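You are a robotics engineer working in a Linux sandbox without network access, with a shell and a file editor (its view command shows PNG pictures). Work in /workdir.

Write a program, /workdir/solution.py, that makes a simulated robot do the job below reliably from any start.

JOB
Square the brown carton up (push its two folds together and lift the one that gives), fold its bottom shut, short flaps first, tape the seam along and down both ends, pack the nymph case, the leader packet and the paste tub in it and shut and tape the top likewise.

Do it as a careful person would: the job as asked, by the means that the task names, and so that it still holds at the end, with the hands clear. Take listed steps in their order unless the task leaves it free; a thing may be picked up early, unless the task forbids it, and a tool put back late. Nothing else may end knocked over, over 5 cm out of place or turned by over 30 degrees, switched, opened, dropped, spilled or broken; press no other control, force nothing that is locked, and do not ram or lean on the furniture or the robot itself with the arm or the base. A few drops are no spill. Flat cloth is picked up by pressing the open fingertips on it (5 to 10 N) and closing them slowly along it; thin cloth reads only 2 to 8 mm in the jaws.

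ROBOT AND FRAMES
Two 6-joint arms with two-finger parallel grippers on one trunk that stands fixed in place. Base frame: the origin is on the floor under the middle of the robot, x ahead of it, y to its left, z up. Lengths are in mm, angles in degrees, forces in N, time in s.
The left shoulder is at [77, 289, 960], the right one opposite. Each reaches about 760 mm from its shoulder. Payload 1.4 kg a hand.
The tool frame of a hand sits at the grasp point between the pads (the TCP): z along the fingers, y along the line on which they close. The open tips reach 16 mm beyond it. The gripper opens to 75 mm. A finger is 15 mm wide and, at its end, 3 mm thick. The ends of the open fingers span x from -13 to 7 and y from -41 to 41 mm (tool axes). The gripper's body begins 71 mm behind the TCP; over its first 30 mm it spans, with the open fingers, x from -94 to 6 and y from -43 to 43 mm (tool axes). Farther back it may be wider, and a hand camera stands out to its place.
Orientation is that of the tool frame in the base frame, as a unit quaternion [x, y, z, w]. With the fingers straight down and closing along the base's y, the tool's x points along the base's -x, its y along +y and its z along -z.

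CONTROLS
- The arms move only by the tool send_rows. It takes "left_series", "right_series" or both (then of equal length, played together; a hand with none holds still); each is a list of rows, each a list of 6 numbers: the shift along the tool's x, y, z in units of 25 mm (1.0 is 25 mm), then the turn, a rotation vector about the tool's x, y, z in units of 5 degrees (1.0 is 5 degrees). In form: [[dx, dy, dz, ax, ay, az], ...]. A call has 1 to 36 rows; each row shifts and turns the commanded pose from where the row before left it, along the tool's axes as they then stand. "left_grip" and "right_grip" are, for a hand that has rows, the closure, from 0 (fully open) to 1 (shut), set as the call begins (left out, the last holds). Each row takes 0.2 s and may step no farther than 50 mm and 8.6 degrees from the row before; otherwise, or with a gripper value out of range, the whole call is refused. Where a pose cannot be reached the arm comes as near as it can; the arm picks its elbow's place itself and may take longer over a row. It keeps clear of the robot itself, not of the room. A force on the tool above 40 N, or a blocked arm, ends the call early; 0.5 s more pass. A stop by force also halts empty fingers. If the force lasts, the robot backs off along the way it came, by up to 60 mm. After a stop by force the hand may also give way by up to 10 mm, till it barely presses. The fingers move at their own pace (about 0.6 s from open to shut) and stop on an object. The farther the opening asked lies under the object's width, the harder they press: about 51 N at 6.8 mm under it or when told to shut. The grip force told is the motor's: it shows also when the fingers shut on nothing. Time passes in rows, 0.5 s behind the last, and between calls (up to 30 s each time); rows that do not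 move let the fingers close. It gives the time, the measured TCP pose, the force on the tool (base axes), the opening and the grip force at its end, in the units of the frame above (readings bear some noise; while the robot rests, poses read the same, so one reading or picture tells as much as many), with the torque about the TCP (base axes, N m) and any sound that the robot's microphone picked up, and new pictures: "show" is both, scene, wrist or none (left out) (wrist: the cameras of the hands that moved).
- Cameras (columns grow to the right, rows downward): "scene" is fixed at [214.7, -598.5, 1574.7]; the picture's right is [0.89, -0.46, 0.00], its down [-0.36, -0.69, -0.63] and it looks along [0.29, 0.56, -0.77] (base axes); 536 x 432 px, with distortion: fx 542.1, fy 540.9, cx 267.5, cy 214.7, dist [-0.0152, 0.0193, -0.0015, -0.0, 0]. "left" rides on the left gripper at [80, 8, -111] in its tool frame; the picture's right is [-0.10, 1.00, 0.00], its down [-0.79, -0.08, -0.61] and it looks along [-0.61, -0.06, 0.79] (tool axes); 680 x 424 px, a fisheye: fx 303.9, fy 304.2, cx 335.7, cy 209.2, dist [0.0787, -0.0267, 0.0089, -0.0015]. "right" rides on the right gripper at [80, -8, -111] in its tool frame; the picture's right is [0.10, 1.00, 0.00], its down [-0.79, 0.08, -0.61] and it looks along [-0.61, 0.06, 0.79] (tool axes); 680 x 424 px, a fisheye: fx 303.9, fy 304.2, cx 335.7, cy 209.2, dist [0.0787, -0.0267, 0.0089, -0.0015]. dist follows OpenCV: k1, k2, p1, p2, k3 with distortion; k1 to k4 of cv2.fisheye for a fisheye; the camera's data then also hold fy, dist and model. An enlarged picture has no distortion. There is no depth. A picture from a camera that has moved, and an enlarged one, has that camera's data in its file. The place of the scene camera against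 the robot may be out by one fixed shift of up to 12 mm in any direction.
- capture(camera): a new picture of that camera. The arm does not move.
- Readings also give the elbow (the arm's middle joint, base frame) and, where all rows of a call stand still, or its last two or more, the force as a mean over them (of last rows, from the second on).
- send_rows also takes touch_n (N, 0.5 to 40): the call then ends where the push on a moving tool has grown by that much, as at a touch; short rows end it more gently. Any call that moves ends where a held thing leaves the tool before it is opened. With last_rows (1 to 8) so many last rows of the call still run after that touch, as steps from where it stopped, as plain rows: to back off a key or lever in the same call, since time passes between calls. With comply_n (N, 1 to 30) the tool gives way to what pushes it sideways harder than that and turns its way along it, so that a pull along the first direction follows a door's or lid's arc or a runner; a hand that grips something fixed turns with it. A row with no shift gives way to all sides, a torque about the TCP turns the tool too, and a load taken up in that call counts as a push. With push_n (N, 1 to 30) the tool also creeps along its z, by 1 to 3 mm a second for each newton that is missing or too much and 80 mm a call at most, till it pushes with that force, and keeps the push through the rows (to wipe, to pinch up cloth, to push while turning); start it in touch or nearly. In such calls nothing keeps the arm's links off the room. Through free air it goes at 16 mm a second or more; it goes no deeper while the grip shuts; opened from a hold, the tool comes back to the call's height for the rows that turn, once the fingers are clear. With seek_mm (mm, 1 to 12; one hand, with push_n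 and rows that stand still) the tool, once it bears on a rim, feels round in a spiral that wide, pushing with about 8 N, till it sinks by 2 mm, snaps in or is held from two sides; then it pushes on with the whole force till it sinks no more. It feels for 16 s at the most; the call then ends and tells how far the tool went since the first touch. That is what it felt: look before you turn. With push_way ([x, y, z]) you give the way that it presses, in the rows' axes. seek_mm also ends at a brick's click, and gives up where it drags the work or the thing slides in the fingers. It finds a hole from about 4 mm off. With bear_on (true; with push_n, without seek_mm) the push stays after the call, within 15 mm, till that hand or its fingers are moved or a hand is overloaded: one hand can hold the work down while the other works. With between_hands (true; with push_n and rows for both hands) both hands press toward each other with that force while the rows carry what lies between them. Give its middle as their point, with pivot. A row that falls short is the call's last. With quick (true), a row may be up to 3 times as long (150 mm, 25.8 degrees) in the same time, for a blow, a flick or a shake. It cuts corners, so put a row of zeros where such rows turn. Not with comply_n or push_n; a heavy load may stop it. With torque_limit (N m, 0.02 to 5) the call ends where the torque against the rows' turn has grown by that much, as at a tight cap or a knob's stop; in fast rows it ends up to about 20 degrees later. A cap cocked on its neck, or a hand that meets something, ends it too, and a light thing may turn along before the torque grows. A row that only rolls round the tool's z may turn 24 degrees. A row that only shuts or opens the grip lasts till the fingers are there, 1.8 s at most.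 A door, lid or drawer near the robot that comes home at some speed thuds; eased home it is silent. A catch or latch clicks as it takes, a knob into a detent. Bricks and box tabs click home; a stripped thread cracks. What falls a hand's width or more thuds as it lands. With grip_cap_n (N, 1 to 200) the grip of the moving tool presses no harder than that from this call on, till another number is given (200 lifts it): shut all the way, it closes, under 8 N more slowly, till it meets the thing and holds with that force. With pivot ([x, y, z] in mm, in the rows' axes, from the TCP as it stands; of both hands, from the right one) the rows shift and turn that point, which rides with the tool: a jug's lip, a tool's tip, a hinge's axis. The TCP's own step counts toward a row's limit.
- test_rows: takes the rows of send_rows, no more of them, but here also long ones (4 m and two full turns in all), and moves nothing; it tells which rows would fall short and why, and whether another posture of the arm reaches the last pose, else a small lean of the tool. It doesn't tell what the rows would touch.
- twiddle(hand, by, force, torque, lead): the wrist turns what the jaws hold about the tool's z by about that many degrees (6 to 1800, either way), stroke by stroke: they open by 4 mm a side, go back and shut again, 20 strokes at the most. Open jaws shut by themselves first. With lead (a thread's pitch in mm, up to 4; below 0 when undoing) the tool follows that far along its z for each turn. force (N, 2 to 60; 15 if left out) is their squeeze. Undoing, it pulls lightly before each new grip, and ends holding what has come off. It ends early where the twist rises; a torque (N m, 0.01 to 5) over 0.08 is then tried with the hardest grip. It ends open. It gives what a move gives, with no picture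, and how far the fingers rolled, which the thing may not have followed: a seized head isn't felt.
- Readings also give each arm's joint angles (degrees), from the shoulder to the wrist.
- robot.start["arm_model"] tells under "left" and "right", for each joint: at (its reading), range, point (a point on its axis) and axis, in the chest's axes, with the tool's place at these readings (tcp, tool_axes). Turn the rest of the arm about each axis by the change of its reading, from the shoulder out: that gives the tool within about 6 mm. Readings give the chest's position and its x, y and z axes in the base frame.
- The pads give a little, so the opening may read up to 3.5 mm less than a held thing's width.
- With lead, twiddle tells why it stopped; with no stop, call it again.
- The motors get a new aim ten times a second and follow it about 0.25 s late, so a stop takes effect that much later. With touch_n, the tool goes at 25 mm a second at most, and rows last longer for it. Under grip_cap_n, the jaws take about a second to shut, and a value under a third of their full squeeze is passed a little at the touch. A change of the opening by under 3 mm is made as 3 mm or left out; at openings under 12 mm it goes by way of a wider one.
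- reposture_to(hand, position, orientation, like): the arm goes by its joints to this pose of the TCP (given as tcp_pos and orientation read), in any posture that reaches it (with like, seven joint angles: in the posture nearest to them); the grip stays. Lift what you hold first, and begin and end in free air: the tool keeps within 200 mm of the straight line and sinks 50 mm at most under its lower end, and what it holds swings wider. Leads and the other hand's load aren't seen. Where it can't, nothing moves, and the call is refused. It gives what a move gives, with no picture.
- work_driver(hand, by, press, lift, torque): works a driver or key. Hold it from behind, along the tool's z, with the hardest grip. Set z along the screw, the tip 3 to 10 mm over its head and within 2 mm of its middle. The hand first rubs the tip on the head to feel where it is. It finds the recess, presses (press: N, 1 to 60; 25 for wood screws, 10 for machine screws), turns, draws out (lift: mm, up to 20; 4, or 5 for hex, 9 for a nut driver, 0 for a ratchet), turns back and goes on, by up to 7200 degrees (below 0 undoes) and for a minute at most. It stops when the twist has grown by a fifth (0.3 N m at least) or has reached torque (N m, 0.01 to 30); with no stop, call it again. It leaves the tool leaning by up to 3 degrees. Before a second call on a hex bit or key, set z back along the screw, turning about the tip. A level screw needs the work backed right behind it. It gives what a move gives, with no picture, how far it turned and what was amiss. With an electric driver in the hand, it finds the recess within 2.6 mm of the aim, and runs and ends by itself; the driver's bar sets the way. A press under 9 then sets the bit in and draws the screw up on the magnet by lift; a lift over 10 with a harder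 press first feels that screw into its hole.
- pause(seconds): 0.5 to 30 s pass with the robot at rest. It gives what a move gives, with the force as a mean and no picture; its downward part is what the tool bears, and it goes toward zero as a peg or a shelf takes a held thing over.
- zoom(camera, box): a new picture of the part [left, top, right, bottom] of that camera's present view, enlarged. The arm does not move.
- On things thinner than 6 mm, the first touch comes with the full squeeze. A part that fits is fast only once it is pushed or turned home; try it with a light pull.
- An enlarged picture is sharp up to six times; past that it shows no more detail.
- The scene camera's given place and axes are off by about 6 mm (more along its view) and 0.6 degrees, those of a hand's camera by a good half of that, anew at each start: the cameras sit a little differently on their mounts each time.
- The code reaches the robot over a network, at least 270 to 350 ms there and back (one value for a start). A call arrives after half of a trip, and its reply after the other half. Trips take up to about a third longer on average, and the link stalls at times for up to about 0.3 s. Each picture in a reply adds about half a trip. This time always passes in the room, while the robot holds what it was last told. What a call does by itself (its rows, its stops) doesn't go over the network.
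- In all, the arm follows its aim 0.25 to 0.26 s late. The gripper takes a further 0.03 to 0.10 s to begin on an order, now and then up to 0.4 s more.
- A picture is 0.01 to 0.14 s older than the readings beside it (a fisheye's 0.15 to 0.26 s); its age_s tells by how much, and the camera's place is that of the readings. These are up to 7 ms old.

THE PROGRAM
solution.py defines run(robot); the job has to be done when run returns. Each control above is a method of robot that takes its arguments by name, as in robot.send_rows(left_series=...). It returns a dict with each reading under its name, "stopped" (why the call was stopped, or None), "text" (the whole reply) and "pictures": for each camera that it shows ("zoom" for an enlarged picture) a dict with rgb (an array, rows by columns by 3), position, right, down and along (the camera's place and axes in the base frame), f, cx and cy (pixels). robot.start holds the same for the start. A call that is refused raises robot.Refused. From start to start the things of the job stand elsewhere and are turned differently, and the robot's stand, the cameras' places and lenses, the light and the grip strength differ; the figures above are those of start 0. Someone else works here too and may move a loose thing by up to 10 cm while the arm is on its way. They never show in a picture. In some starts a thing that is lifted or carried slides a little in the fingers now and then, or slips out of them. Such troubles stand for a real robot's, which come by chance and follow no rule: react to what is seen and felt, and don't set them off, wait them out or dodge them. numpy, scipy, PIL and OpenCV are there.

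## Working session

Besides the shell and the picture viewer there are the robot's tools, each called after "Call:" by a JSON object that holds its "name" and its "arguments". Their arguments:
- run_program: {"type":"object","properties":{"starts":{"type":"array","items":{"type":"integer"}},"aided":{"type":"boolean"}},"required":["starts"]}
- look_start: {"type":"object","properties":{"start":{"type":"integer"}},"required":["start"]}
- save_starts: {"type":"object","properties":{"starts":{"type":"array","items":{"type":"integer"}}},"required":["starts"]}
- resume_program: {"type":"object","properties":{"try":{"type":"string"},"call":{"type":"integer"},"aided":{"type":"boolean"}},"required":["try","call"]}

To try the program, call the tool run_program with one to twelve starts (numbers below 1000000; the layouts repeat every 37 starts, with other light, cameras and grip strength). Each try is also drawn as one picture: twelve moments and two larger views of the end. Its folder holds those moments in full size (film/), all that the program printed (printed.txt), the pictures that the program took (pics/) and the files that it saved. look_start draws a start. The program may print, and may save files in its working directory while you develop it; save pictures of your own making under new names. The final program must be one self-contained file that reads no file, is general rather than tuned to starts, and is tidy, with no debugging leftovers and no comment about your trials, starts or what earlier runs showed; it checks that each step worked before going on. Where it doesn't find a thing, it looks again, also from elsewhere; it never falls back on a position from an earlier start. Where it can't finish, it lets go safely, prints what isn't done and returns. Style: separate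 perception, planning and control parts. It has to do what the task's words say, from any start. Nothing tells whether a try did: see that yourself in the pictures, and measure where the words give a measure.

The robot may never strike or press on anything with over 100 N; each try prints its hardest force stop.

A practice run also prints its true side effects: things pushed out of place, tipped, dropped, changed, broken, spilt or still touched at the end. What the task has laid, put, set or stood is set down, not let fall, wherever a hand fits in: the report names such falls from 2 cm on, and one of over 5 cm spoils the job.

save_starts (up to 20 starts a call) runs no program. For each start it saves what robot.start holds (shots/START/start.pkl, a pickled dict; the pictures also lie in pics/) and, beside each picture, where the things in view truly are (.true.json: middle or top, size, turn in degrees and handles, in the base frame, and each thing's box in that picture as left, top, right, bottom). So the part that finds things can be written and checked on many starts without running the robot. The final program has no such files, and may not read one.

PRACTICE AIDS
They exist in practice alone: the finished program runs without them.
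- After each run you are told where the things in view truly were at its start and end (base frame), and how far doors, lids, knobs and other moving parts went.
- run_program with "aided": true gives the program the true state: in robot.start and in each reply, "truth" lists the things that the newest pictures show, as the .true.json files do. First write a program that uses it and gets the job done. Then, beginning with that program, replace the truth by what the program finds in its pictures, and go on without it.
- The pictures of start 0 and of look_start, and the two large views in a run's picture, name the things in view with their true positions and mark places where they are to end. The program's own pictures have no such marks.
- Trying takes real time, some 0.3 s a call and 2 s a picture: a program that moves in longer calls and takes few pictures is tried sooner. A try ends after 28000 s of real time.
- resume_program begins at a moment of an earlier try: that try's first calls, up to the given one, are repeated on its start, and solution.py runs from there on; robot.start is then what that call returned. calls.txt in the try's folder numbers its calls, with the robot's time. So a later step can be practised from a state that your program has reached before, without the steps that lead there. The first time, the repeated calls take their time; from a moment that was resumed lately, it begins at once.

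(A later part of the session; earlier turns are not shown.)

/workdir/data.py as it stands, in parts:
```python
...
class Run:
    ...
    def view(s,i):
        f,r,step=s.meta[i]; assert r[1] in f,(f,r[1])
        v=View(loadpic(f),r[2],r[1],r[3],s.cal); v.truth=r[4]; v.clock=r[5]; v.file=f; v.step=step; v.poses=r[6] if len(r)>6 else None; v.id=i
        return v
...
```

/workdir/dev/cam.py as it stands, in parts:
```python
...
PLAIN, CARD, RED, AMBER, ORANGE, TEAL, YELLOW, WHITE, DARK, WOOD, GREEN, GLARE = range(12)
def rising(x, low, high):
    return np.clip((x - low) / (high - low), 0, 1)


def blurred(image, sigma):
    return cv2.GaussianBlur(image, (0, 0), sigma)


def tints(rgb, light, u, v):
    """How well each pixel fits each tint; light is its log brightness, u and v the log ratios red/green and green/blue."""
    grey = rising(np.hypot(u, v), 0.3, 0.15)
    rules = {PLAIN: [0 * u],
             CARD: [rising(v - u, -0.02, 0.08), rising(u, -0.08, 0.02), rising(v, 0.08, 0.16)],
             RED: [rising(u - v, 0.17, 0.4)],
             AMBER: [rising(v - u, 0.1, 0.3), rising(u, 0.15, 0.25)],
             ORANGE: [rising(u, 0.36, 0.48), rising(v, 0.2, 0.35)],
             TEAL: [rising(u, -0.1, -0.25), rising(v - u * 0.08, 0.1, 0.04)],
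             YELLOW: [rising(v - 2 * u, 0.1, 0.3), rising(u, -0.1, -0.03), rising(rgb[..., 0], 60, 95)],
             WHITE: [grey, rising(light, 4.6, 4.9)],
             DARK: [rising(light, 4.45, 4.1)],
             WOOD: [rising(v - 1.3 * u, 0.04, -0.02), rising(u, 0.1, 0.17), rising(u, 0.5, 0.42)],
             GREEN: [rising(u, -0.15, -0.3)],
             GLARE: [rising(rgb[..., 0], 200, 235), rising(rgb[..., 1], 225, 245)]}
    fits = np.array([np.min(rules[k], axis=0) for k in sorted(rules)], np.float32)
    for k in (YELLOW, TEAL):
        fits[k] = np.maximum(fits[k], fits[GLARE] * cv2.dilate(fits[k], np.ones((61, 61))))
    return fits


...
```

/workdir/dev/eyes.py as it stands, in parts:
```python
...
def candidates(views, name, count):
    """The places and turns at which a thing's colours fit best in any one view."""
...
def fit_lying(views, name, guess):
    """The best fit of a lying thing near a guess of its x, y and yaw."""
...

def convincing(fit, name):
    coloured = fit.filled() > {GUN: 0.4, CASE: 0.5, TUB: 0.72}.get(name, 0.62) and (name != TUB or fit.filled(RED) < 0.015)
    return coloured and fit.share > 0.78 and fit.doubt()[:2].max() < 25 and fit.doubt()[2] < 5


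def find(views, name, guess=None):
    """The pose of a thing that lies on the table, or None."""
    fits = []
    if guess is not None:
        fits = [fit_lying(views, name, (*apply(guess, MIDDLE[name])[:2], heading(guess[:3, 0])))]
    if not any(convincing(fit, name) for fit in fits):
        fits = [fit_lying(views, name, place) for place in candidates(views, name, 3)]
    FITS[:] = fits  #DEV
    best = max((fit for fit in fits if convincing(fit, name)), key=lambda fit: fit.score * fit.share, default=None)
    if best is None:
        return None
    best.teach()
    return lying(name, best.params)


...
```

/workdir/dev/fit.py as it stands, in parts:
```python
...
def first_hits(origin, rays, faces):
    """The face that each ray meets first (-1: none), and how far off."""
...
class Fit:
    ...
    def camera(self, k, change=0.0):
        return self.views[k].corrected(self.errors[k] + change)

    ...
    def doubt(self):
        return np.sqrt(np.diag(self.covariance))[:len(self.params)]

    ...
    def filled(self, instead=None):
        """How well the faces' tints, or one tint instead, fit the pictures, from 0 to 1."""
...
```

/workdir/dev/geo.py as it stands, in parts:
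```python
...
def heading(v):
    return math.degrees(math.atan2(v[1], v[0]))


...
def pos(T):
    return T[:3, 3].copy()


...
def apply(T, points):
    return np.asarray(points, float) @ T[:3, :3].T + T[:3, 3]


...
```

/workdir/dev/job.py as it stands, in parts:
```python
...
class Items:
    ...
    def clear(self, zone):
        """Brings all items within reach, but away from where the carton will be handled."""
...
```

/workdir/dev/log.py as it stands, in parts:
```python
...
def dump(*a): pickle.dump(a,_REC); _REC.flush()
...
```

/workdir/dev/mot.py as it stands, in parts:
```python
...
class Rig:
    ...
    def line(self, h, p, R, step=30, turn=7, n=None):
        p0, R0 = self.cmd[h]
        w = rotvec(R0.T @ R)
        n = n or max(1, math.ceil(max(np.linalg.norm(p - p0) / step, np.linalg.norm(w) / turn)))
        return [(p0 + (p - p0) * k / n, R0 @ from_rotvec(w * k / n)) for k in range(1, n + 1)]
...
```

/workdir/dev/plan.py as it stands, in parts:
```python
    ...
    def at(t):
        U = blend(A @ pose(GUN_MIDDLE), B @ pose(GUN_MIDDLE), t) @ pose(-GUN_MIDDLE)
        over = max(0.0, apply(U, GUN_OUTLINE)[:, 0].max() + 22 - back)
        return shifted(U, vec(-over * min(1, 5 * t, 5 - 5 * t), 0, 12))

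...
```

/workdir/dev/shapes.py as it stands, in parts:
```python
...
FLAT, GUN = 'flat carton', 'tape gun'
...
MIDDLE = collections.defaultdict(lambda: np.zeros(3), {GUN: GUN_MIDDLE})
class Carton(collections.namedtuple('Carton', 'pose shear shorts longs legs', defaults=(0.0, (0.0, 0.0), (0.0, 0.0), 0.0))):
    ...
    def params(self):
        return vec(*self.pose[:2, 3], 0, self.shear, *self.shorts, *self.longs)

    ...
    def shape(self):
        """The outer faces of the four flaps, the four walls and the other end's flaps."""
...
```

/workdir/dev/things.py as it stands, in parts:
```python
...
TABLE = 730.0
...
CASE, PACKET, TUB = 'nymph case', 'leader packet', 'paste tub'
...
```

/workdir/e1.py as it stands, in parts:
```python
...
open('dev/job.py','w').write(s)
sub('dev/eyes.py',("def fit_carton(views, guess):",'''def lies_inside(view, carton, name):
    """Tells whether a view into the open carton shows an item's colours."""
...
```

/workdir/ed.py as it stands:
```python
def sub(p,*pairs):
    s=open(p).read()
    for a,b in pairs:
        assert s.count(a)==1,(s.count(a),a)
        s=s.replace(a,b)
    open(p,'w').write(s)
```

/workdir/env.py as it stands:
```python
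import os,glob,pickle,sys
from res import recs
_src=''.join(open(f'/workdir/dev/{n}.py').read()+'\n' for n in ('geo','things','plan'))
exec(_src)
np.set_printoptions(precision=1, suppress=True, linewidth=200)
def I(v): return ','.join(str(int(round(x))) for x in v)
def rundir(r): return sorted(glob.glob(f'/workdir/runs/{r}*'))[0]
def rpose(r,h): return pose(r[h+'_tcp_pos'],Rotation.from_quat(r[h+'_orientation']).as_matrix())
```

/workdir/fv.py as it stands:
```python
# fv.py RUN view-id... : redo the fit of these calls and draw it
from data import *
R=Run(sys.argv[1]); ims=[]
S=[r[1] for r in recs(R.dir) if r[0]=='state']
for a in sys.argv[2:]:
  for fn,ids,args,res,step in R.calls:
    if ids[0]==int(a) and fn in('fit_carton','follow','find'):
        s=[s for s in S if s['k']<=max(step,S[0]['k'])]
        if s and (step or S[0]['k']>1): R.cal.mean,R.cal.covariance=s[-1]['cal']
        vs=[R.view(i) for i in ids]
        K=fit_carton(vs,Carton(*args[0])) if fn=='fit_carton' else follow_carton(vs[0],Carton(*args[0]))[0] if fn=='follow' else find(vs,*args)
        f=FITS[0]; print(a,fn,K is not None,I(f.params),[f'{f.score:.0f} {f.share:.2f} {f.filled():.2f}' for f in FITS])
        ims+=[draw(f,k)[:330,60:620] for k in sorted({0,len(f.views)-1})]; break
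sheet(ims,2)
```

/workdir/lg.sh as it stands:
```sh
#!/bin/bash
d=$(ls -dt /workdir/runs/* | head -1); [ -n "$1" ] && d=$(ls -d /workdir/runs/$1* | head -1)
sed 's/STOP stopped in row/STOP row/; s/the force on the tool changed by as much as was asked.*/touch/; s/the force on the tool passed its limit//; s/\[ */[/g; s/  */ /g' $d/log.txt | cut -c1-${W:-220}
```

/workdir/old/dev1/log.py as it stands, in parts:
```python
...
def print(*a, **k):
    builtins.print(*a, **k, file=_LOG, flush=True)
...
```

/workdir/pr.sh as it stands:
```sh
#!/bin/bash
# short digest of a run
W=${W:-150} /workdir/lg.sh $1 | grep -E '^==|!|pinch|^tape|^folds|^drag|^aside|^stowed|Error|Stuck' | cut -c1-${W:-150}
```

```bash
cd /workdir && export OMP_NUM_THREADS=1 && cat data.py | head -70; cat > t1.py <<'E'
from data import *
R=Run('094_start5')
for i in range(0,77,3): R.view(i)
v=R.view(77)
print({h:np.mean(c,0).round(3) for h,c in R.cal.casts.items() if c})
for y in range(120,240,16):
    print(y,[ (tuple(int(c) for c in v.rgb[y,x]), round(float(v.tints[TEAL,y,x]),1)) for x in (300,325,350,372)])
E
python3 t1.py
```

```text
import json,re
from env import *
SEEN=[]; FITS=[]; CONTRAST=[]
exec(open('/workdir/dev/cam.py').read())
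def loadpic(f):
    p=json.load(open(f[:-4]+'.json')); p['rgb']=cv2.imread(f)[:,:,::-1].copy(); return p
class Run:
    def __init__(s,name):
        s.dir=rundir(name); s.name=s.dir.split('/')[-1]
        fs=sorted((f for f in glob.glob(s.dir+'/pics/*.png') if not os.path.basename(f).startswith('000')),key=lambda f:int(os.path.basename(f).split('_')[0]))
        s.cal=Calibration(); s.meta=[]; s.calls=[]; k=0; step=0
        for r in recs(s.dir):
            if r[0]=='view': s.meta.append((fs[k],r,step)); k+=1
            elif r[0]=='skip': k+=1
            elif r[0]=='state': step=r[1]['k']
            elif r[0]=='call': s.calls.append((*r[1:],step))
    def view(s,i):
        f,r,step=s.meta[i]; assert r[1] in f,(f,r[1])
        v=View(loadpic(f),r[2],r[1],r[3],s.cal); v.truth=r[4]; v.clock=r[5]; v.file=f; v.step=step; v.poses=r[6] if len(r)>6 else None; v.id=i
        return v
def orthoview(v,x0,x1,y0,y1,z=TABLE,mm=2.0):
    xs=np.arange(x1,x0,-mm); ys=np.arange(y1,y0,-mm)
    G=np.stack(np.broadcast_arrays(xs[:,None],ys[None,:],z),-1).astype(float)
    uv=v.project(G,v.corrected()).astype(np.float32)
    return cv2.remap(v.rgb[:,:,::-1].copy(),uv[...,0],uv[...,1],cv2.INTER_LINEAR)
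def grid(im,x1,y1,mm,step=100):
    for x in range(0,x1,step):
        r=int((x1-x)/mm); cv2.line(im,(0,r),(im.shape[1],r),(255,255,0),1) if 0 else None; cv2.putText(im,str(x),(2,r+4),0,0.35,(0,255,255),1)
        for y in range(-1000,y1,step):
            c=int((y1-y)/mm); cv2.circle(im,(c,r),1,(0,255,255),-1)
    for y in range(-1000,y1,step): cv2.putText(im,str(y),(int((y1-y)/mm)-10,10),0,0.35,(0,255,255),1)
    return im
import collections,time
for _n in ('shapes','fit','eyes'): exec(compile(open(f'/workdir/dev/{_n}.py').read(),_n+'.py','exec'))
def draw(fit,k,scale=1):
    v=fit.views[k]; im=np.clip(v.rgb[:,:,::-1]*1.15,0,255).astype(np.uint8); im=cv2.resize(im,None,fx=scale,fy=scale)
    o=fit.outlines(4)[k]; faces=fit.shape(fit.params)[0]
    if len(o):
        p,n=o.image(faces,fit.camera(k)); s=o.support(faces,fit.camera(k))
        for q,a in zip(p,s): cv2.circle(im,tuple(np.rint((q+.5)*scale-.5).astype(int)),1,(0,255,0) if a>0 else (255,0,255),-1)
    return im
def sheet(ims,cols,name='view/a.png',scale=1):
    ims=[cv2.resize(i,None,fx=scale,fy=scale,interpolation=cv2.INTER_AREA) for i in ims]; ims+=[0*ims[0]]*(-len(ims)%cols)
    cv2.imwrite(name,np.vstack([np.hstack(ims[k:k+cols]) for k in range(0,len(ims),cols)]))
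def truth_of(views,name):
    T={}
    for v in views: T.update(v.truth)
    if name==FLAT:
        if 'brown carton' in T: t=T['brown carton']; return placed(*t['centre'][:2],TABLE,t['yaw']+90)@pose((0,-70,0))
        for n,y in (('brown carton back wall',-70),('brown carton left wall',100)):
            if n in T: t=T[n]; return placed(*t['centre'][:2],TABLE,heading(t['axis'])+180)@pose((0,-y,0))
        return None
    t=T.get('red tape gun' if name==GUN else name)
    return None if t is None else placed(*t['centre'],t['yaw'])@pose(-MIDDLE[name])
{'left': array([0., 0.], dtype=float32), 'right': array([-0.1, -0.1], dtype=float32)}
120 [((31, 108, 117), 0.5), ((15, 56, 56), 0.0), ((17, 44, 41), 0.0), ((18, 40, 35), 0.0)]
136 [((27, 151, 160), 0.0), ((21, 138, 143), 0.0), ((23, 138, 144), 0.0), ((19, 98, 105), 0.2)]
152 [((34, 154, 165), 0.0), ((24, 138, 146), 0.0), ((20, 133, 138), 0.0), ((33, 145, 151), 0.0)]
168 [((56, 176, 189), 0.6), ((42, 150, 160), 0.3), ((26, 143, 151), 0.0), ((16, 92, 101), 0.3)]
184 [((103, 202, 223), 1.0), ((73, 180, 196), 1.0), ((46, 167, 180), 0.4), ((32, 103, 114), 0.9)]
200 [((191, 254, 255), 0.6), ((160, 237, 253), 1.0), ((98, 199, 218), 1.0), ((61, 125, 132), 0.8)]
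216 [((240, 251, 252), 1.0), ((241, 251, 253), 1.0), ((135, 220, 242), 1.0), ((107, 165, 153), 0.0)]
232 [((243, 254, 255), 1.0), ((240, 254, 255), 1.0), ((155, 236, 252), 1.0), ((102, 162, 148), 0.0)]
```

```bash
cd /workdir && export OMP_NUM_THREADS=1 && ls runs | tail -50 | tr '\n' ' '; cat > t2.py <<'E'
from data import *
import pickle
out=[]
names=sorted(n for n in os.listdir('runs') if int(n[:3])>=76)
seenstart={}
for n in names:
    try: R=Run(n)
    except Exception as e: continue
    st=n.split('start')[1]
    calls=[c for c in R.calls if c[0]=='find' and c[2][0]==PACKET and c[3] is not None]
    if len(calls)>=len(seenstart.get(st,(0,[]))[1]) and calls: seenstart[st]=(R,calls)
for st,(R,calls) in seenstart.items():
    for i in range(0,min(len(R.meta),60),4): R.view(i)
    for fn,ids,args,res,step in calls[:9]:
        if len(ids)>1: continue
        v=R.view(ids[0])
        f=fit_lying([v],PACKET,(*res[:2,3],heading(res[:3,0])))
        if f.share<0.8: continue
        faces,tint=f.shape(f.params)
        px=np.argwhere(v.clear[::3,::3])[:,::-1]*3
        hit,_=first_hits(pos(f.camera(0)),v.rays(px,f.camera(0)),faces)
        m=np.zeros(v.clear.shape,np.uint8); m[px[hit>=0,1],px[hit>=0,0]]=1
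        m=cv2.erode(cv2.dilate(m,np.ones((3,3))),np.ones((5,5)))>0
        c=v.colour; vu=c[...,1]/2.5; u=(c[...,2]-vu)/2; vv=(c[...,2]+vu)/2
        u=blurred(u,.8); vv=blurred(vv,.8)
        rays=v.rays(px,f.camera(0)); o=pos(f.camera(0)); P=o+rays*((TABLE-o[2])/rays[:,2:])
        near=(rays[:,2]<-0.3)&(P[:,0]>330)&(P[:,0]<620)&(P[:,1]<-330)&(P[:,1]>-700)&(hit<0)
        g=px[near]; gu,gv=u[g[:,1],g[:,0]],vv[g[:,1],g[:,0]]
        k=gu<-0.1
        out.append((st,ids[0],np.c_[u[m],vv[m],c[...,0][m]],np.c_[gu[k],gv[k],c[g[k,1],g[k,0],0]],f.filled(),np.mean(R.cal.casts[v.hand],0)))
pickle.dump(out,open('teal.pkl','wb'))
im=np.zeros((400,700,3),np.float32)
for st,i,a,b,fl,cast in out:
    for ch,d in ((0,a),(1,b)):
        if len(d):
            x=((d[:,0]+2.2)/2.4*700).astype(int).clip(0,699); y=((0.5-d[:,1])/0.9*400).astype(int).clip(0,399)
            np.add.at(im[...,ch*2],(y,x),1000/max(len(d),500))
im=(255*np.clip(np.log1p(cv2.GaussianBlur(im,(0,0),1.5))/3,0,1)).astype(np.uint8)
for v in np.arange(-0.3,0.5,0.1): y=int((0.5-v)/0.9*400); cv2.putText(im,f'{v:.1f}',(0,y+4),0,0.4,(255,255,255)); cv2.line(im,(30,y),(700,y),(60,60,60))
for u in np.arange(-2,0.2,0.2): x=int((u+2.2)/2.4*700); cv2.putText(im,f'{u:.1f}',(x-12,395),0,0.4,(255,255,255)); cv2.line(im,(x,0),(x,385),(60,60,60))
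cv2.imwrite('view/a.png',cv2.resize(im,None,fx=1.5,fy=1.5))
by=collections.defaultdict(list)
for st,i,a,b,fl,cast in out: by[st].append(round(float(fl),2)); by[st+'c']=[round(float(c),2) for c in cast]
print(dict(by))
E
time python3 t2.py
```

```text
076_start0 076_start18 076_start3 077_start0 077_start17 077_start18 077_start3 078_start0 078_start17 078_start18 078_start3 079_start0 079_start17 079_start18 079_start3 080_start17 081_start0 082_start0 082_start10 083_start10 084_start10 085_start10 086_start37 086_start40 086_start54 086_start55 086_start59 086_start71 087_start1 087_start11 087_start19 087_start37 087_start4 087_start59 087_start7 087_start71 088_start71 089_start71 090_start0 091_start11 092_start11 093_start11 094_start12 094_start14 094_start23 094_start31 094_start4 094_start5 094_start71 094_start8 {'10': [0.76, 0.98, 0.96], '10c': [-0.09, -0.05], '37': [0.94, 0.99, 0.98, 0.99, 0.98], '37c': [-0.03, 0.0], '40': [0.97, 0.91, 0.91, 0.92, 0.98], '40c': [0.02, 0.04], '54': [0.79, 0.95, 0.86, 0.89, 0.69], '54c': [0.02, -0.0], '55': [0.96, 0.88], '55c': [0.01, 0.04], '59': [0.59, 0.7, 0.67, 0.95, 0.91, 0.94, 0.89], '59c': [-0.03, -0.03], '71': [0.91, 0.93, 0.93, 0.93, 0.93, 0.94, 0.9], '71c': [-0.02, -0.01], '1': [0.77, 0.87, 0.77, 0.78, 0.92], '1c': [-0.02, -0.04], '11': [0.93, 0.87, 0.89], '11c': [-0.07, -0.06], '7': [0.96, 0.85, 0.87, 0.89], '7c': [0.04, 0.0], '12': [0.87, 0.91, 0.96, 0.97, 0.97], '12c': [0.02, 0.0], '14': [0.94, 0.8, 0.97, 0.97, 0.95], '14c': [-0.04, -0.0], '23': [0.82, 0.99, 0.96, 0.96, 0.9], '23c': [0.0, 0.03], '31': [0.75, 0.81, 0.77, 0.91, 0.81, 0.82, 0.9], '31c': [-0.04, -0.02], '4': [0.88, 0.88], '4c': [0.09, 0.08], '5': [0.77, 0.83, 0.82, 0.88], '5c': [-0.07, -0.06], '8': [0.82, 0.9, 0.93, 0.66, 0.83], '8c': [-0.02, -0.02]}
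real	0m40.923s
user	0m38.069s
sys	0m0.944s
```

View /workdir/view/a.png

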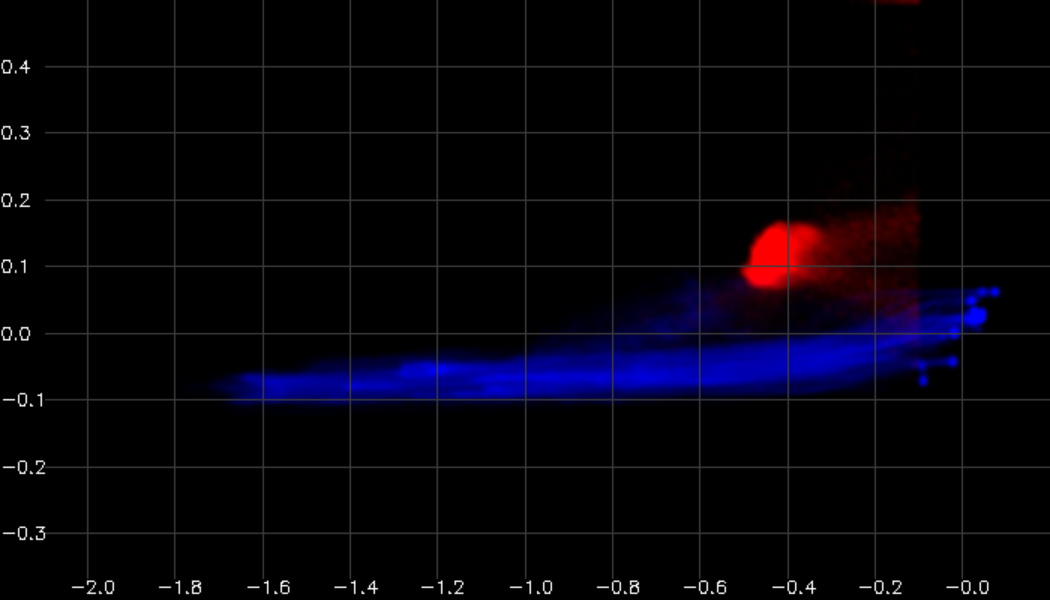

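```bash
cd /workdir && export OMP_NUM_THREADS=1 && cat > p.py <<'E'
from ed import sub
sub('dev/cam.py',("rising(v - u * 0.08, 0.1, 0.04)","rising(v + 0.05 * u, 0.05, 0.01)"))
sub('dev/eyes.py',('''def convincing(fit, name):
    coloured = fit.filled() > {GUN: 0.4, CASE: 0.5, TUB: 0.72}.get(name, 0.62) and (name != TUB or fit.filled(RED) < 0.015)
    return coloured and fit.share > 0.78 and fit.doubt()[:2].max() < 25 and fit.doubt()[2] < 5
''','''def convincing(fit, name, expected=False):
    """Tells whether a fit shows the thing; where it was expected, a sharp outline makes up for washed-out colours."""
    least = {GUN: 0.4, CASE: 0.5, TUB: 0.72}.get(name, 0.62)
    if expected and fit.share > 0.86 and np.linalg.norm(fit.params[:2] - fit.guess[:2]) < 15:
        least *= 0.65
    coloured = fit.filled() > least and (name != TUB or fit.filled(RED) < 0.015)
    return coloured and fit.share > 0.78 and fit.doubt()[:2].max() < 25 and fit.doubt()[2] < 5
'''),('''    fits = []
    if guess is not None:
        fits = [fit_lying(views, name, (*apply(guess, MIDDLE[name])[:2], heading(guess[:3, 0])))]
    if not any(convincing(fit, name) for fit in fits):
        fits = [fit_lying(views, name, place) for place in candidates(views, name, 3)]
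    FITS[:] = fits  #DEV
    best = max((fit for fit in fits if convincing(fit, name)), key=lambda fit: fit.score * fit.share, default=None)
''','''    best = None if guess is None else fit_lying(views, name, (*apply(guess, MIDDLE[name])[:2], heading(guess[:3, 0])))
    FITS[:] = [best]  #DEV
    if best is None or not convincing(best, name, expected=True):
        fits = [fit_lying(views, name, place) for place in candidates(views, name, 3)]
        FITS[:] = fits  #DEV
        best = max((fit for fit in fits if convincing(fit, name)), key=lambda fit: fit.score * fit.share, default=None)
'''))
E
python3 p.py && python3 fv.py 094_start5 76 77 79 81 85 && python3 t2.py; grep -n '!STOP' runs/094_start*/log.txt | cut -c1-200
```

```text
76 find True 366,-552,141 ['172 0.91 0.70']
77 find True 370,-552,141 ['340 0.95 0.87']
79 find True 370,-552,141 ['340 0.94 0.87']
81 find True 369,-552,141 ['339 0.95 0.87']
85 find True 368,-552,141 ['341 0.95 0.88']
{'10': [0.76, 0.98, 0.98], '10c': [-0.09, -0.05], '37': [0.96, 0.99, 0.99, 0.99, 0.99], '37c': [-0.03, 0.0], '40': [0.97, 0.95, 0.93, 0.93, 0.99], '40c': [0.02, 0.04], '54': [0.81, 0.98, 0.98, 0.98, 0.97], '54c': [0.02, -0.0], '55': [0.96, 0.95], '55c': [0.01, 0.04], '59': [0.59, 0.69, 0.67, 0.96, 0.97, 0.97, 0.97], '59c': [-0.03, -0.03], '71': [0.95, 0.95, 0.95, 0.98, 0.97, 0.97, 0.95], '71c': [-0.02, -0.01], '1': [0.78, 0.99, 0.91, 0.9, 0.94], '1c': [-0.02, -0.04], '11': [0.95, 0.97, 0.97], '11c': [-0.07, -0.06], '7': [0.96, 0.96, 0.93, 0.95, 0.95], '7c': [0.04, 0.01], '12': [0.87, 0.93, 0.99, 0.99, 0.99], '12c': [0.02, 0.0], '14': [0.94, 0.88, 0.98, 0.98, 0.98], '14c': [-0.04, -0.0], '23': [0.82, 0.99, 0.96, 0.97, 0.92], '23c': [0.0, 0.03], '31': [0.75, 0.81, 0.76, 0.92, 0.88, 0.89, 0.95], '31c': [-0.04, -0.02], '4': [0.89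, 0.88], '4c': [0.09, 0.08], '5': [0.77, 0.82, 0.81, 0.93, 0.74, 0.81], '5c': [-0.07, -0.06], '8': [0.82, 0.97, 0.96, 0.73, 0.91], '8c': [-0.02, -0.02]}
runs/094_start12/log.txt:384:#907 carry r 377,-162,913 d1,-2,-3 r-1,0,0 F3,2,0 w20 m23 !STOP stopped in row 7 (right hand): the held thing left the tool; the commanded pose is now the measured one  th
runs/094_start4/log.txt:134:#393 fold_long r 390,6,932 d3,0,0 r0,-1,0 F1,1,4 w0 m36 !STOP stopped in row 8 (right hand): the force on the tool passed its limit at 50 N (the readings are from after the
runs/094_start4/log.txt:364:#867 carry r 318,-183,813 d4,1,-2 r0,-1,-1 F-2,0,0 w22 m49 !STOP stopped in row 4 (right hand): the held thing left the tool; the commanded pose is now the measured one  
```

```bash
cd /workdir && for s in 71 4 8 12 14 23 31; do echo "#### $s"; W=130 ./pr.sh 094_start$s | grep -v '^==\|^pinch\|^folds\|^tape ground\|^aside\|^stowed.*True\|^drag'; done
```

```text
#### 71
 > find v0 nymph None! [112 0.80 0.01] [256 0.61 0.09] [141 0.52 0.09]
tape [True True True]
tape seen [100. 100. 100.] ['93,102', '113,117', '22,25']
#850 set_upright l 448,97,911 d6,-6,-1 r-2,-1,0 F-6,1,-1 w37 m0 !left hand ou row 2 (row 2: joint 4 at its end (1 is at the should
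tape [True True True]
tape seen [100. 100. 100.] ['76,101', '111,116', '30,44']
#### 4
#393 fold_long r 390,6,932 d3,0,0 r0,-1,0 F1,1,4 w0 m36 !STOP row 8 (right hand): at 50 N (the readings are from after the 
#577 leave_seam r 475,38,932 d6,2,1 r1,-1,-1 F-1,-1,1 w0 m-2 !right hand o row 6 (row 6: joint 4 at its end (1 is at the shoulder)
tape [True True True]
tape seen [100. 100. 100.] ['111,115', '83,90', '85,93']
#867 carry r 318,-183,813 d4,1,-2 r0,-1,-1 F-2,0,0 w22 m49 !STOP row 4 (right hand): the held thing left the tool; the commanded p
stowed paste tub -174,-168,56 False
tape [True True True]
tape seen [100. 100. 100.] ['109,123', '83,91', '69,75']
#### 8
 > find v0 paste None! [197 0.91 0.61] [204 0.94 0.40] [68 0.51 0.30]
 > find v14 leader None! [175 0.91 0.58] [217 0.93 0.58] [45 0.78 0.02]
tape [True True True]
tape seen [100. 100. 100.] ['68,107', '97,115', '52,57']
 ! tilt 3
#846 lower r 392,64,938 d2,-1,-6 r0,0,0 F-2,0,-1 w55 m-2 !right hand o row 1 (row 1: joint 4 at its end (1 is at the shoulder); sh
#957 lower r 390,64,938 d-2,-2,-6 r0,0,-1 F4,3,-1 w45 m-2 !right hand o row 1 (row 1: joint 4 at its end (1 is at the shoulder); s
! tape solution.py", line 1993, in tape self.laid[k] |= 'rip' in part() ~~~~^^ File "solution.py", line 2022, in along_seam self.t
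tape seen [100. 10. 0.] ['77,114', '1,8', '1,2']
tape [True True True]
tape seen [100. 100. 83.] ['87,115', '29,113', '33,77']
#### 12
#279 let_go r 398,-13,943 d6,5,13 r2,-2,0 F1,0,0 w38 m61 !right hand o1 (row 1: the arm can't take that pose from this posture; sh
tape [True True True]
tape seen [100. 100. 100.] ['99,112', '91,99', '55,57']
#907 carry r 377,-162,913 d1,-2,-3 r-1,0,0 F3,2,0 w20 m23 !STOP row 7 (right hand): the held thing left the tool; the commanded po
stowed paste tub -117,-155,157 False
tape [True True True]
tape seen [100. 100. 100.] ['88,105', '92,100', '84,92']
#### 14
 > find v9 leader None! [185 0.91 0.40] [13 0.62 0.00] [-20 0.06 0.00]
 > follow v55 None! true 396,35,846 yaw35 sh2 S93,99 L90,90 [226 0.52 0.92]
tape [True True True]
tape seen [100. 100. 100.] ['93,106', '85,99', '70,74']
#839 lower r 371,53,938 d1,-1,-6 r0,0,-1 F3,4,0 w56 m-1 !right hand o row 1 (row 1: joint 4 at its end (1 is at the shoulder); sho
#954 lower r 371,53,942 d1,1,-1 r0,0,0 F0,1,0 w45 m-1 !right hand o row 1 (row 1: joint 4 at its end (1 is at the shoulder); short
tape [True True True]
tape seen [100. 100. 100.] ['94,106', '47,98', '88,92']
#### 23
 > fit_carton v21 370,58,846 yaw45 sh12 S3,-1 L-4,0 err 11,-7 -6 f-5,3,-1,-4,3 !BAD [938 0.88 0.87]
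tape [True True True]
tape seen [100. 100. 100.] ['90,124', '86,97', '43,52']
 ! tilt 3
tape [True True True]
tape seen [100. 97. 100.] ['99,118', '85,98', '51,71']
#### 31
 > find v0 nymph None! [82 0.81 0.64] [0 0.00 0.00] [90 0.59 0.45]
tape [True True True]
tape seen [100. 100. 100.] ['78,91', '85,102', '71,74']
#882 set_upright l 394,104,870 d3,-3,6 r-1,-1,0 F0,0,-2 w68 m-1 !left hand ou row 1 (row 1: joint 4 at its end (1 is at the should
#899 set_upright l 442,100,911 d1,-4,-1 r-1,0,1 F-4,0,-1 w38 m1 !left hand ou row 2 (row 2: joint 4 at its end (1 is at the should
tape [True True True]
tape seen [100. 100. 100.] ['86,103', '89,104', '77,91']
```

```bash
cd /workdir && W=190 ./lg.sh 094_start4 | sed -n '352,385p'; echo; W=190 ./lg.sh 094_start12 | sed -n '374,400p'; ls runs/094_start4; grep -i -n "side\|fall\|fell\|drop" runs/094_start4/*.txt runs/094_start12/*.txt | cut -c1-250 | head
```

```text
#849 stow l 291,377,1039 d11,-3,4 r-1,-3,-1 F-2,-2,-1 w75 m9 
#851 watch r 225,-232,928 d1,3,-1 r1,0,1 F2,1,1 w75 m24 
 > find v70 paste 267,-221,746 yaw0 err -6,-1 0 [191 0.91 0.97]
#854 pick r 264,-222,824 d-2,0,2 r0,1,1 F0,0,2 w75 m43 
#856 pick r 263,-222,808 d-3,0,1 r0,1,0 F0,0,1 w75 m42 
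#857 pick r 268,-221,807 d1,0,0 r0,0,0 F0,-1,1 w75 m42 
 > find v71 paste 267,-220,746 yaw0 err -6,0 0 [288 0.94 0.92]
#859 pick r 265,-221,784 d-2,-1,0 r0,0,0 F-1,0,1 w75 m40 
#860 pick r 269,-219,782 d2,1,-2 r0,0,0 F-2,0,0 w75 m40 
#861 pick r 270,-220,762 d3,0,0 r0,0,0 F0,0,1 w75 m39 
#864 pick r 271,-219,761 d4,1,-1 r0,0,0 F1,0,0 w45 m39 
#865 pick r 273,-217,803 d6,3,-4 r0,-1,0 F0,0,-2 w45 m42 
#867 carry r 318,-183,813 d4,1,-2 r0,-1,-1 F-2,0,0 w22 m49 !STOP row 4 (right hand): the held thing left the tool; the commanded pose is now the measured one 
#868 carry r 323,-182,850 d9,2,-5 r0,-2,-1 F0,1,-1 w0 m40 
stowed paste tub -174,-168,56 False
#870 stow r 323,-182,939 d9,2,-5 r1,-2,-1 F1,1,0 w0 m20 
#872 watch l 278,196,1007 d4,-1,3 r0,-1,0 F2,0,2 w75 m26 r 277,-82,1001 d3,0,-2 r-1,0,-2 F2,1,1 w75 m31 
#874 watch r 278,-88,997 d-1,-2,-1 r-1,0,-1 F1,1,2 w75 m32 
 > fit_carton v72 358,57,778 yaw38 sh3 S-1,1 L0,0 err 1,0 0 f1,-1,-1,1,1 [1048 0.95 0.92]
#880 stow l 291,377,1040 d11,-3,5 r-1,-3,-2 F-2,0,-2 w75 m9 
#882 watch r 267,-209,932 d1,1,0 r1,0,1 F0,-1,1 w75 m27 
 > find v74 paste 303,-211,746 yaw0 err -5,-2 0 [211 0.91 0.98]
#885 pick r 300,-209,824 d-3,2,2 r0,0,1 F-1,0,1 w75 m48 
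#886 pick r 300,-209,811 d-2,2,4 r0,1,0 F0,0,1 w75 m51 
#888 pick r 303,-211,805 d0,0,-2 r0,0,0 F0,0,1 w75 m50 
 > find v75 paste 304,-209,746 yaw0 err -4,0 0 [287 0.94 0.93]
#889 pick r 303,-209,784 d-1,0,0 r0,0,0 F0,-1,2 w75 m49 
#891 pick r 304,-210,760 d0,-1,-2 r0,0,0 F-1,-1,2 w75 m48 
#893 pick r 305,-209,759 d1,0,-3 r0,0,0 F-1,-1,2 w45 m48 
#894 pick r 308,-209,801 d5,0,-6 r0,-1,0 F-1,0,-2 w45 m51 
#897 carry r 367,-138,819 d5,0,-2 r1,-1,0 F-2,-2,0 w45 m41 
#899 carry r 367,-137,938 d4,1,-6 r0,-1,0 F0,0,-1 w45 m16 
#904 carry r 344,76,942 d3,-1,-2 r0,-1,1 F-4,-4,-1 w45 m9 
#905 lower r 343,76,944 d1,0,0 r0,0,-1 F-4,-3,-2 w45 m8 

 > find v72 paste 318,-523,746 yaw-69 err -9,2 0 [180 0.90 0.90]
#891 pick r 316,-520,824 d-1,3,2 r1,0,1 F-1,2,0 w75 m40 
#892 pick r 316,-521,810 d-2,2,3 r1,0,0 F0,1,1 w75 m42 
#893 pick r 318,-523,806 d1,0,-1 r0,0,0 F0,-1,0 w75 m43 
 > find v73 paste 322,-524,746 yaw-69 err -5,1 0 [266 0.93 0.92]
#895 pick r 321,-524,785 d-1,1,1 r0,0,0 F-2,1,1 w75 m47 
#896 pick r 323,-524,761 d1,0,-1 r0,0,0 F-1,0,1 w75 m51 
#899 pick r 324,-526,760 d2,-1,-2 r0,0,0 F-1,1,2 w45 m51 
#900 pick r 326,-527,801 d4,-2,-6 r-1,-1,0 F0,0,-2 w45 m43 
#905 carry r 372,-164,818 d0,-2,-3 r0,0,1 F2,1,-2 w45 m43 
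#907 carry r 377,-162,913 d1,-2,-3 r-1,0,0 F3,2,0 w20 m23 !STOP row 7 (right hand): the held thing left the tool; the commanded pose is now the measured one thud
#909 carry r 381,-161,951 d6,0,-5 r0,-1,0 F1,-1,-1 w0 m14 
stowed paste tub -117,-155,157 False
#910 stow r 378,-162,952 d3,-1,-3 r-1,0,0 F-2,-1,-1 w0 m14 
#914 watch l 284,170,1004 d1,-3,0 r-1,-2,0 F1,0,1 w74 m28 r 284,-110,1001 d0,-4,-2 r-1,1,-2 F2,0,1 w75 m30 
#915 watch r 282,-115,997 d-1,-2,-1 r-1,0,-1 F2,2,1 w75 m31 
 > fit_carton v74 367,34,778 yaw41 sh-2 S1,1 L-2,-1 err 1,-1 -0 f1,0,-1,0,1 [1000 0.94 0.92]
#921 stow l 292,373,1034 d12,-7,-1 r-1,-3,-2 F-1,-1,-2 w74 m9 
#924 watch r 308,-199,937 d0,-1,1 r1,0,1 F0,-1,1 w75 m30 
 > find v76 paste 391,-174,746 yaw-69 err -5,-5 0 [146 0.88 0.93]
#927 pick r 389,-175,824 d-2,-2,2 r0,1,1 F-2,-2,1 w75 m38 
#928 pick r 391,-175,810 d-1,-1,3 r0,1,1 F0,-1,0 w75 m41 
#929 pick r 391,-174,807 d0,0,0 r0,0,0 F0,0,2 w75 m42 
 > find v77 paste 393,-170,746 yaw-69 err -3,-1 0 [288 0.94 0.96]
#931 pick r 392,-171,785 d-1,-1,1 r0,0,0 F0,0,0 w75 m46 
#932 pick r 393,-170,782 d0,0,-2 r0,0,0 F-2,-1,0 w75 m46 
#934 pick r 393,-169,762 d0,0,0 r0,0,0 F0,-1,1 w75 m50 
calls.txt
film
film.png
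log.txt
pics
printed.txt
rec.pkl
solution.py
runs/094_start4/log.txt:321:#783 leave_inside r 327,101,774 d-5,8,4 r3,2,0 F3,3,4 w66 m14   
runs/094_start4/log.txt:322:#786 leave_inside r 345,81,942 d3,1,-2 r1,1,-1 F0,0,-2 w66 m7   
runs/094_start4/log.txt:347:#835 leave_inside r 388,22,793 d2,1,5 r0,-1,0 F1,1,1 w62 m34   
runs/094_start4/log.txt:348:#838 leave_inside r 380,39,945 d5,5,1 r1,-1,1 F0,0,0 w62 m6   
runs/094_start4/log.txt:391:#916 leave_inside r 330,95,794 d1,-1,0 r0,0,-1 F-2,-2,0 w55 m13   
runs/094_start4/log.txt:392:#919 leave_inside r 341,84,940 d1,2,-4 r0,0,-2 F0,0,-1 w55 m7   
runs/094_start12/log.txt:22:aside paste tub 285,-143,746 yaw0 332,-520,746 yaw-69 30
runs/094_start12/log.txt:42:aside leader packet 441,-128,744 yaw142 361,-434,744 yaw156 30
runs/094_start12/log.txt:340:#811 leave_inside r 326,78,776 d-10,10,7 r3,3,0 F-2,-2,3 w66 m21   
runs/094_start12/log.txt:341:#814 leave_inside r 350,60,948 d3,5,4 r3,2,-1 F-3,-3,-1 w66 m5   
```

```bash
cd /workdir && W=190 ./lg.sh 094_start4 | sed -n '122,146p'; echo; W=190 ./lg.sh 094_start8 | grep -n -B22 -A6 '! tape' | cut -c1-190; grep '! tape' runs/094_start8/log.txt | rev | cut -c1-200 | rev
```

```text
#365 fold_shorts l 410,115,1000 d6,-3,-3 r0,-1,1 F0,0,0 w0 m24 r 304,22,1002 d5,4,-1 r1,-1,1 F-1,-2,-1 w0 m21 
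#369 watch l 273,202,1071 d4,-5,-1 r-1,0,1 F1,0,1 w75 m10 r 270,-66,1070 d2,6,-2 r1,0,2 F2,2,0 w75 m16 
 > fit_carton v24 354,65,846 yaw38 sh4 S106,106 L-1,-4 err 0,-2 0 f1,1,1,0,0 [1092 0.92 0.95]
#376 fold_long l 311,308,1004 d0,-1,-2 r0,0,-1 F-1,-1,0 w0 m17 r 415,-34,992 d-4,2,-3 r1,1,0 F-1,-1,1 w0 m37 
#378 fold_long l 290,214,904 d-6,-4,2 r-1,1,-1 F0,0,0 w0 m34 
#380 fold_long l 278,136,876 d-3,-3,-1 r-1,1,-1 F0,1,1 w0 m25 
#381 fold_long l 283,138,875 d2,-1,-1 r0,0,0 F1,1,-1 w0 m25 
#382 fold_long l 292,125,874 d0,0,-2 r0,0,0 F-2,0,0 w0 m27 
#383 fold_long r 417,-35,981 d-2,2,-1 r1,1,0 F-1,0,1 w0 m40 
#384 fold_long r 419,-36,980 d0,1,-2 r0,0,0 F0,1,1 w0 m41 
#388 fold_long r 383,9,951 d13,-1,11 r-1,-4,0 F-2,-4,8 w0 m40 
#390 fold_long l 320,312,1002 d9,3,-4 r2,-2,2 F0,-1,0 w0 m18 
#393 fold_long r 390,6,932 d3,0,0 r0,-1,0 F1,1,4 w0 m36 !STOP row 8 (right hand): at 50 N (the readings are from after the 
#400 fold_long r 400,0,989 d1,4,-9 r4,1,0 F0,-2,-1 w0 m16 
#405 watch l 276,203,1067 d5,-2,-5 r0,-1,2 F1,0,-1 w75 m11 r 277,-74,1067 d6,0,-4 r2,0,0 F1,1,1 w75 m15 
#406 watch r 276,-75,1066 d1,3,0 r1,0,0 F2,2,2 w75 m16 
 > fit_carton v26 357,73,846 yaw36 sh2 S102,104 L0,31 err 0,-3 0 f1,5,4,1,1 [1067 0.96 0.95]
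#413 fold_long l 284,380,1031 d4,0,-4 r1,-1,1 F-1,-1,-1 w0 m10 r 411,-28,995 d-4,-1,-2 r1,1,-1 F-1,-2,-1 w0 m35 
#414 fold_long r 412,-28,984 d-3,-1,-1 r0,1,0 F0,-1,0 w0 m37 
#415 fold_long r 415,-27,984 d0,0,-1 r0,0,0 F0,0,2 w0 m38 
#418 fold_long r 376,19,943 d4,2,4 r0,-1,1 F1,0,3 w0 m38 
#421 fold_long r 395,8,906 d4,4,7 r1,-1,1 F-1,-2,5 w0 m27 
#429 fold_long r 402,5,994 d3,4,-4 r0,0,1 F0,1,-1 w0 m11 
#433 watch l 280,213,1066 d7,1,-5 r1,0,2 F-1,0,-1 w75 m10 r 277,-69,1071 d4,-2,0 r-1,-1,1 F1,2,2 w75 m15 
 > fit_carton v28 359,68,846 yaw35 sh2 S102,103 L0,53 err 1,-4 1 f1,5,4,1,1 [1051 0.93 0.94]

490-#1163 to l 300,-58,1042 d-11,14,-16 r4,1,0 F-1,2,-6 w22 m36 
491-#1164 to l 306,-58,1039 d-10,15,-15 r3,3,0 F-1,3,-3 w22 m36 
492- > follow v98 405,22,778 yaw33 sh-3 S98,98 L90,90 err 2,-1 0 f0,0,0,-1,6 [606 0.88 0.95]
493- > roller pred -91,2,72 seen -86,4,71 true -83,3,67 [330 0.91 0.47]
494-#1166 to l 307,-60,1038 d-4,20,-16 r3,3,2 F0,9,-4 w22 m36 
495-#1167 to l 307,-61,1038 d0,23,-17 r3,3,4 F0,11,-6 w22 m37 
496-#1168 to l 307,-63,1038 d3,25,-18 r3,3,5 F1,13,-6 w22 m37 
497-#1170 to l 307,-64,1038 d5,28,-18 r4,3,6 F1,14,-6 w22 m38 
498-#1171 to l 308,-66,1038 d8,29,-19 r4,3,7 F3,14,-5 w22 m39 
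499-#1173 to l 309,-73,1027 d17,18,26 r-4,-3,7 F4,10,7 w22 m37 rip
500- > follow v99 404,23,778 yaw33 sh-2 S98,98 L90,90 err 1,-1 0 f0,0,0,-1,0 [539 0.78 0.95]
501- > roller pred -92,-5,60 seen -88,-18,62 true -86,-18,58 [205 0.83 0.33]
502-#1176 to l 294,-61,1032 d10,28,-21 r3,4,8 F10,5,-5 w22 m36 rip
503-#1177 to l 294,-61,1032 d9,31,-23 r4,5,8 F4,15,-8 w22 m37 
504-#1178 to l 295,-63,1032 d9,33,-26 r4,5,8 F3,16,-7 w22 m38 
505-#1179 to l 296,-64,1032 d9,35,-28 r4,5,9 F4,16,-9 w22 m39 
506-#1181 to l 298,-66,1032 d10,36,-30 r5,5,9 F5,17,-10 w22 m40 
507-#1183 to l 302,-72,1027 d19,26,19 r-2,-2,10 F2,16,6 w22 m39 rip
508- > follow v100 405,22,778 yaw33 sh-2 S98,98 L90,90 err -1,2 1 f0,0,0,-1,-1 [513 0.76 0.96]
509- > roller pred -89,-5,60 seen -85,-21,62 true -83,-23,59 [148 0.77 0.47]
510-#1186 to l 275,-65,1036 d1,27,-29 r6,4,5 F1,6,-6 w22 m37 
511-#1189 to l 265,-65,999 d-9,16,-10 r4,0,0 F-1,1,-3 w22 m35 snap
512:! tape solution.py", line 1993, in tape self.laid[k] |= 'rip' in part() ~~~~^^ File "solution.py", line 2022, in along_seam self.to(C, -88, ON_TOP, 92, (0, -8), 8, 'top') ~~~~~~~^^^^^^^^
513-#1192 retreat r 485,-40,852 d4,2,0 r0,-1,-1 F-4,-1,0 w0 m27 
514-#1195 retreat l 234,-44,1095 d-9,12,-15 r4,1,0 F1,-1,-6 w22 m40 
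515-#1203 carry l 443,411,949 d-4,14,-4 r4,1,0 F-3,-1,-5 w22 m23 
516-#1205 carry l 419,468,943 d-2,15,-5 r4,1,-1 F-3,-2,-5 w22 m14 
517-#1209 carry l 419,457,784 d-3,3,1 r0,1,0 F-1,1,0 w22 m35 
518-#1210 release l 419,455,761 d5,-4,7 r-2,-1,-1 F-1,1,5 w22 m35 bash: rev: command not found
bash: rev: command not found
```

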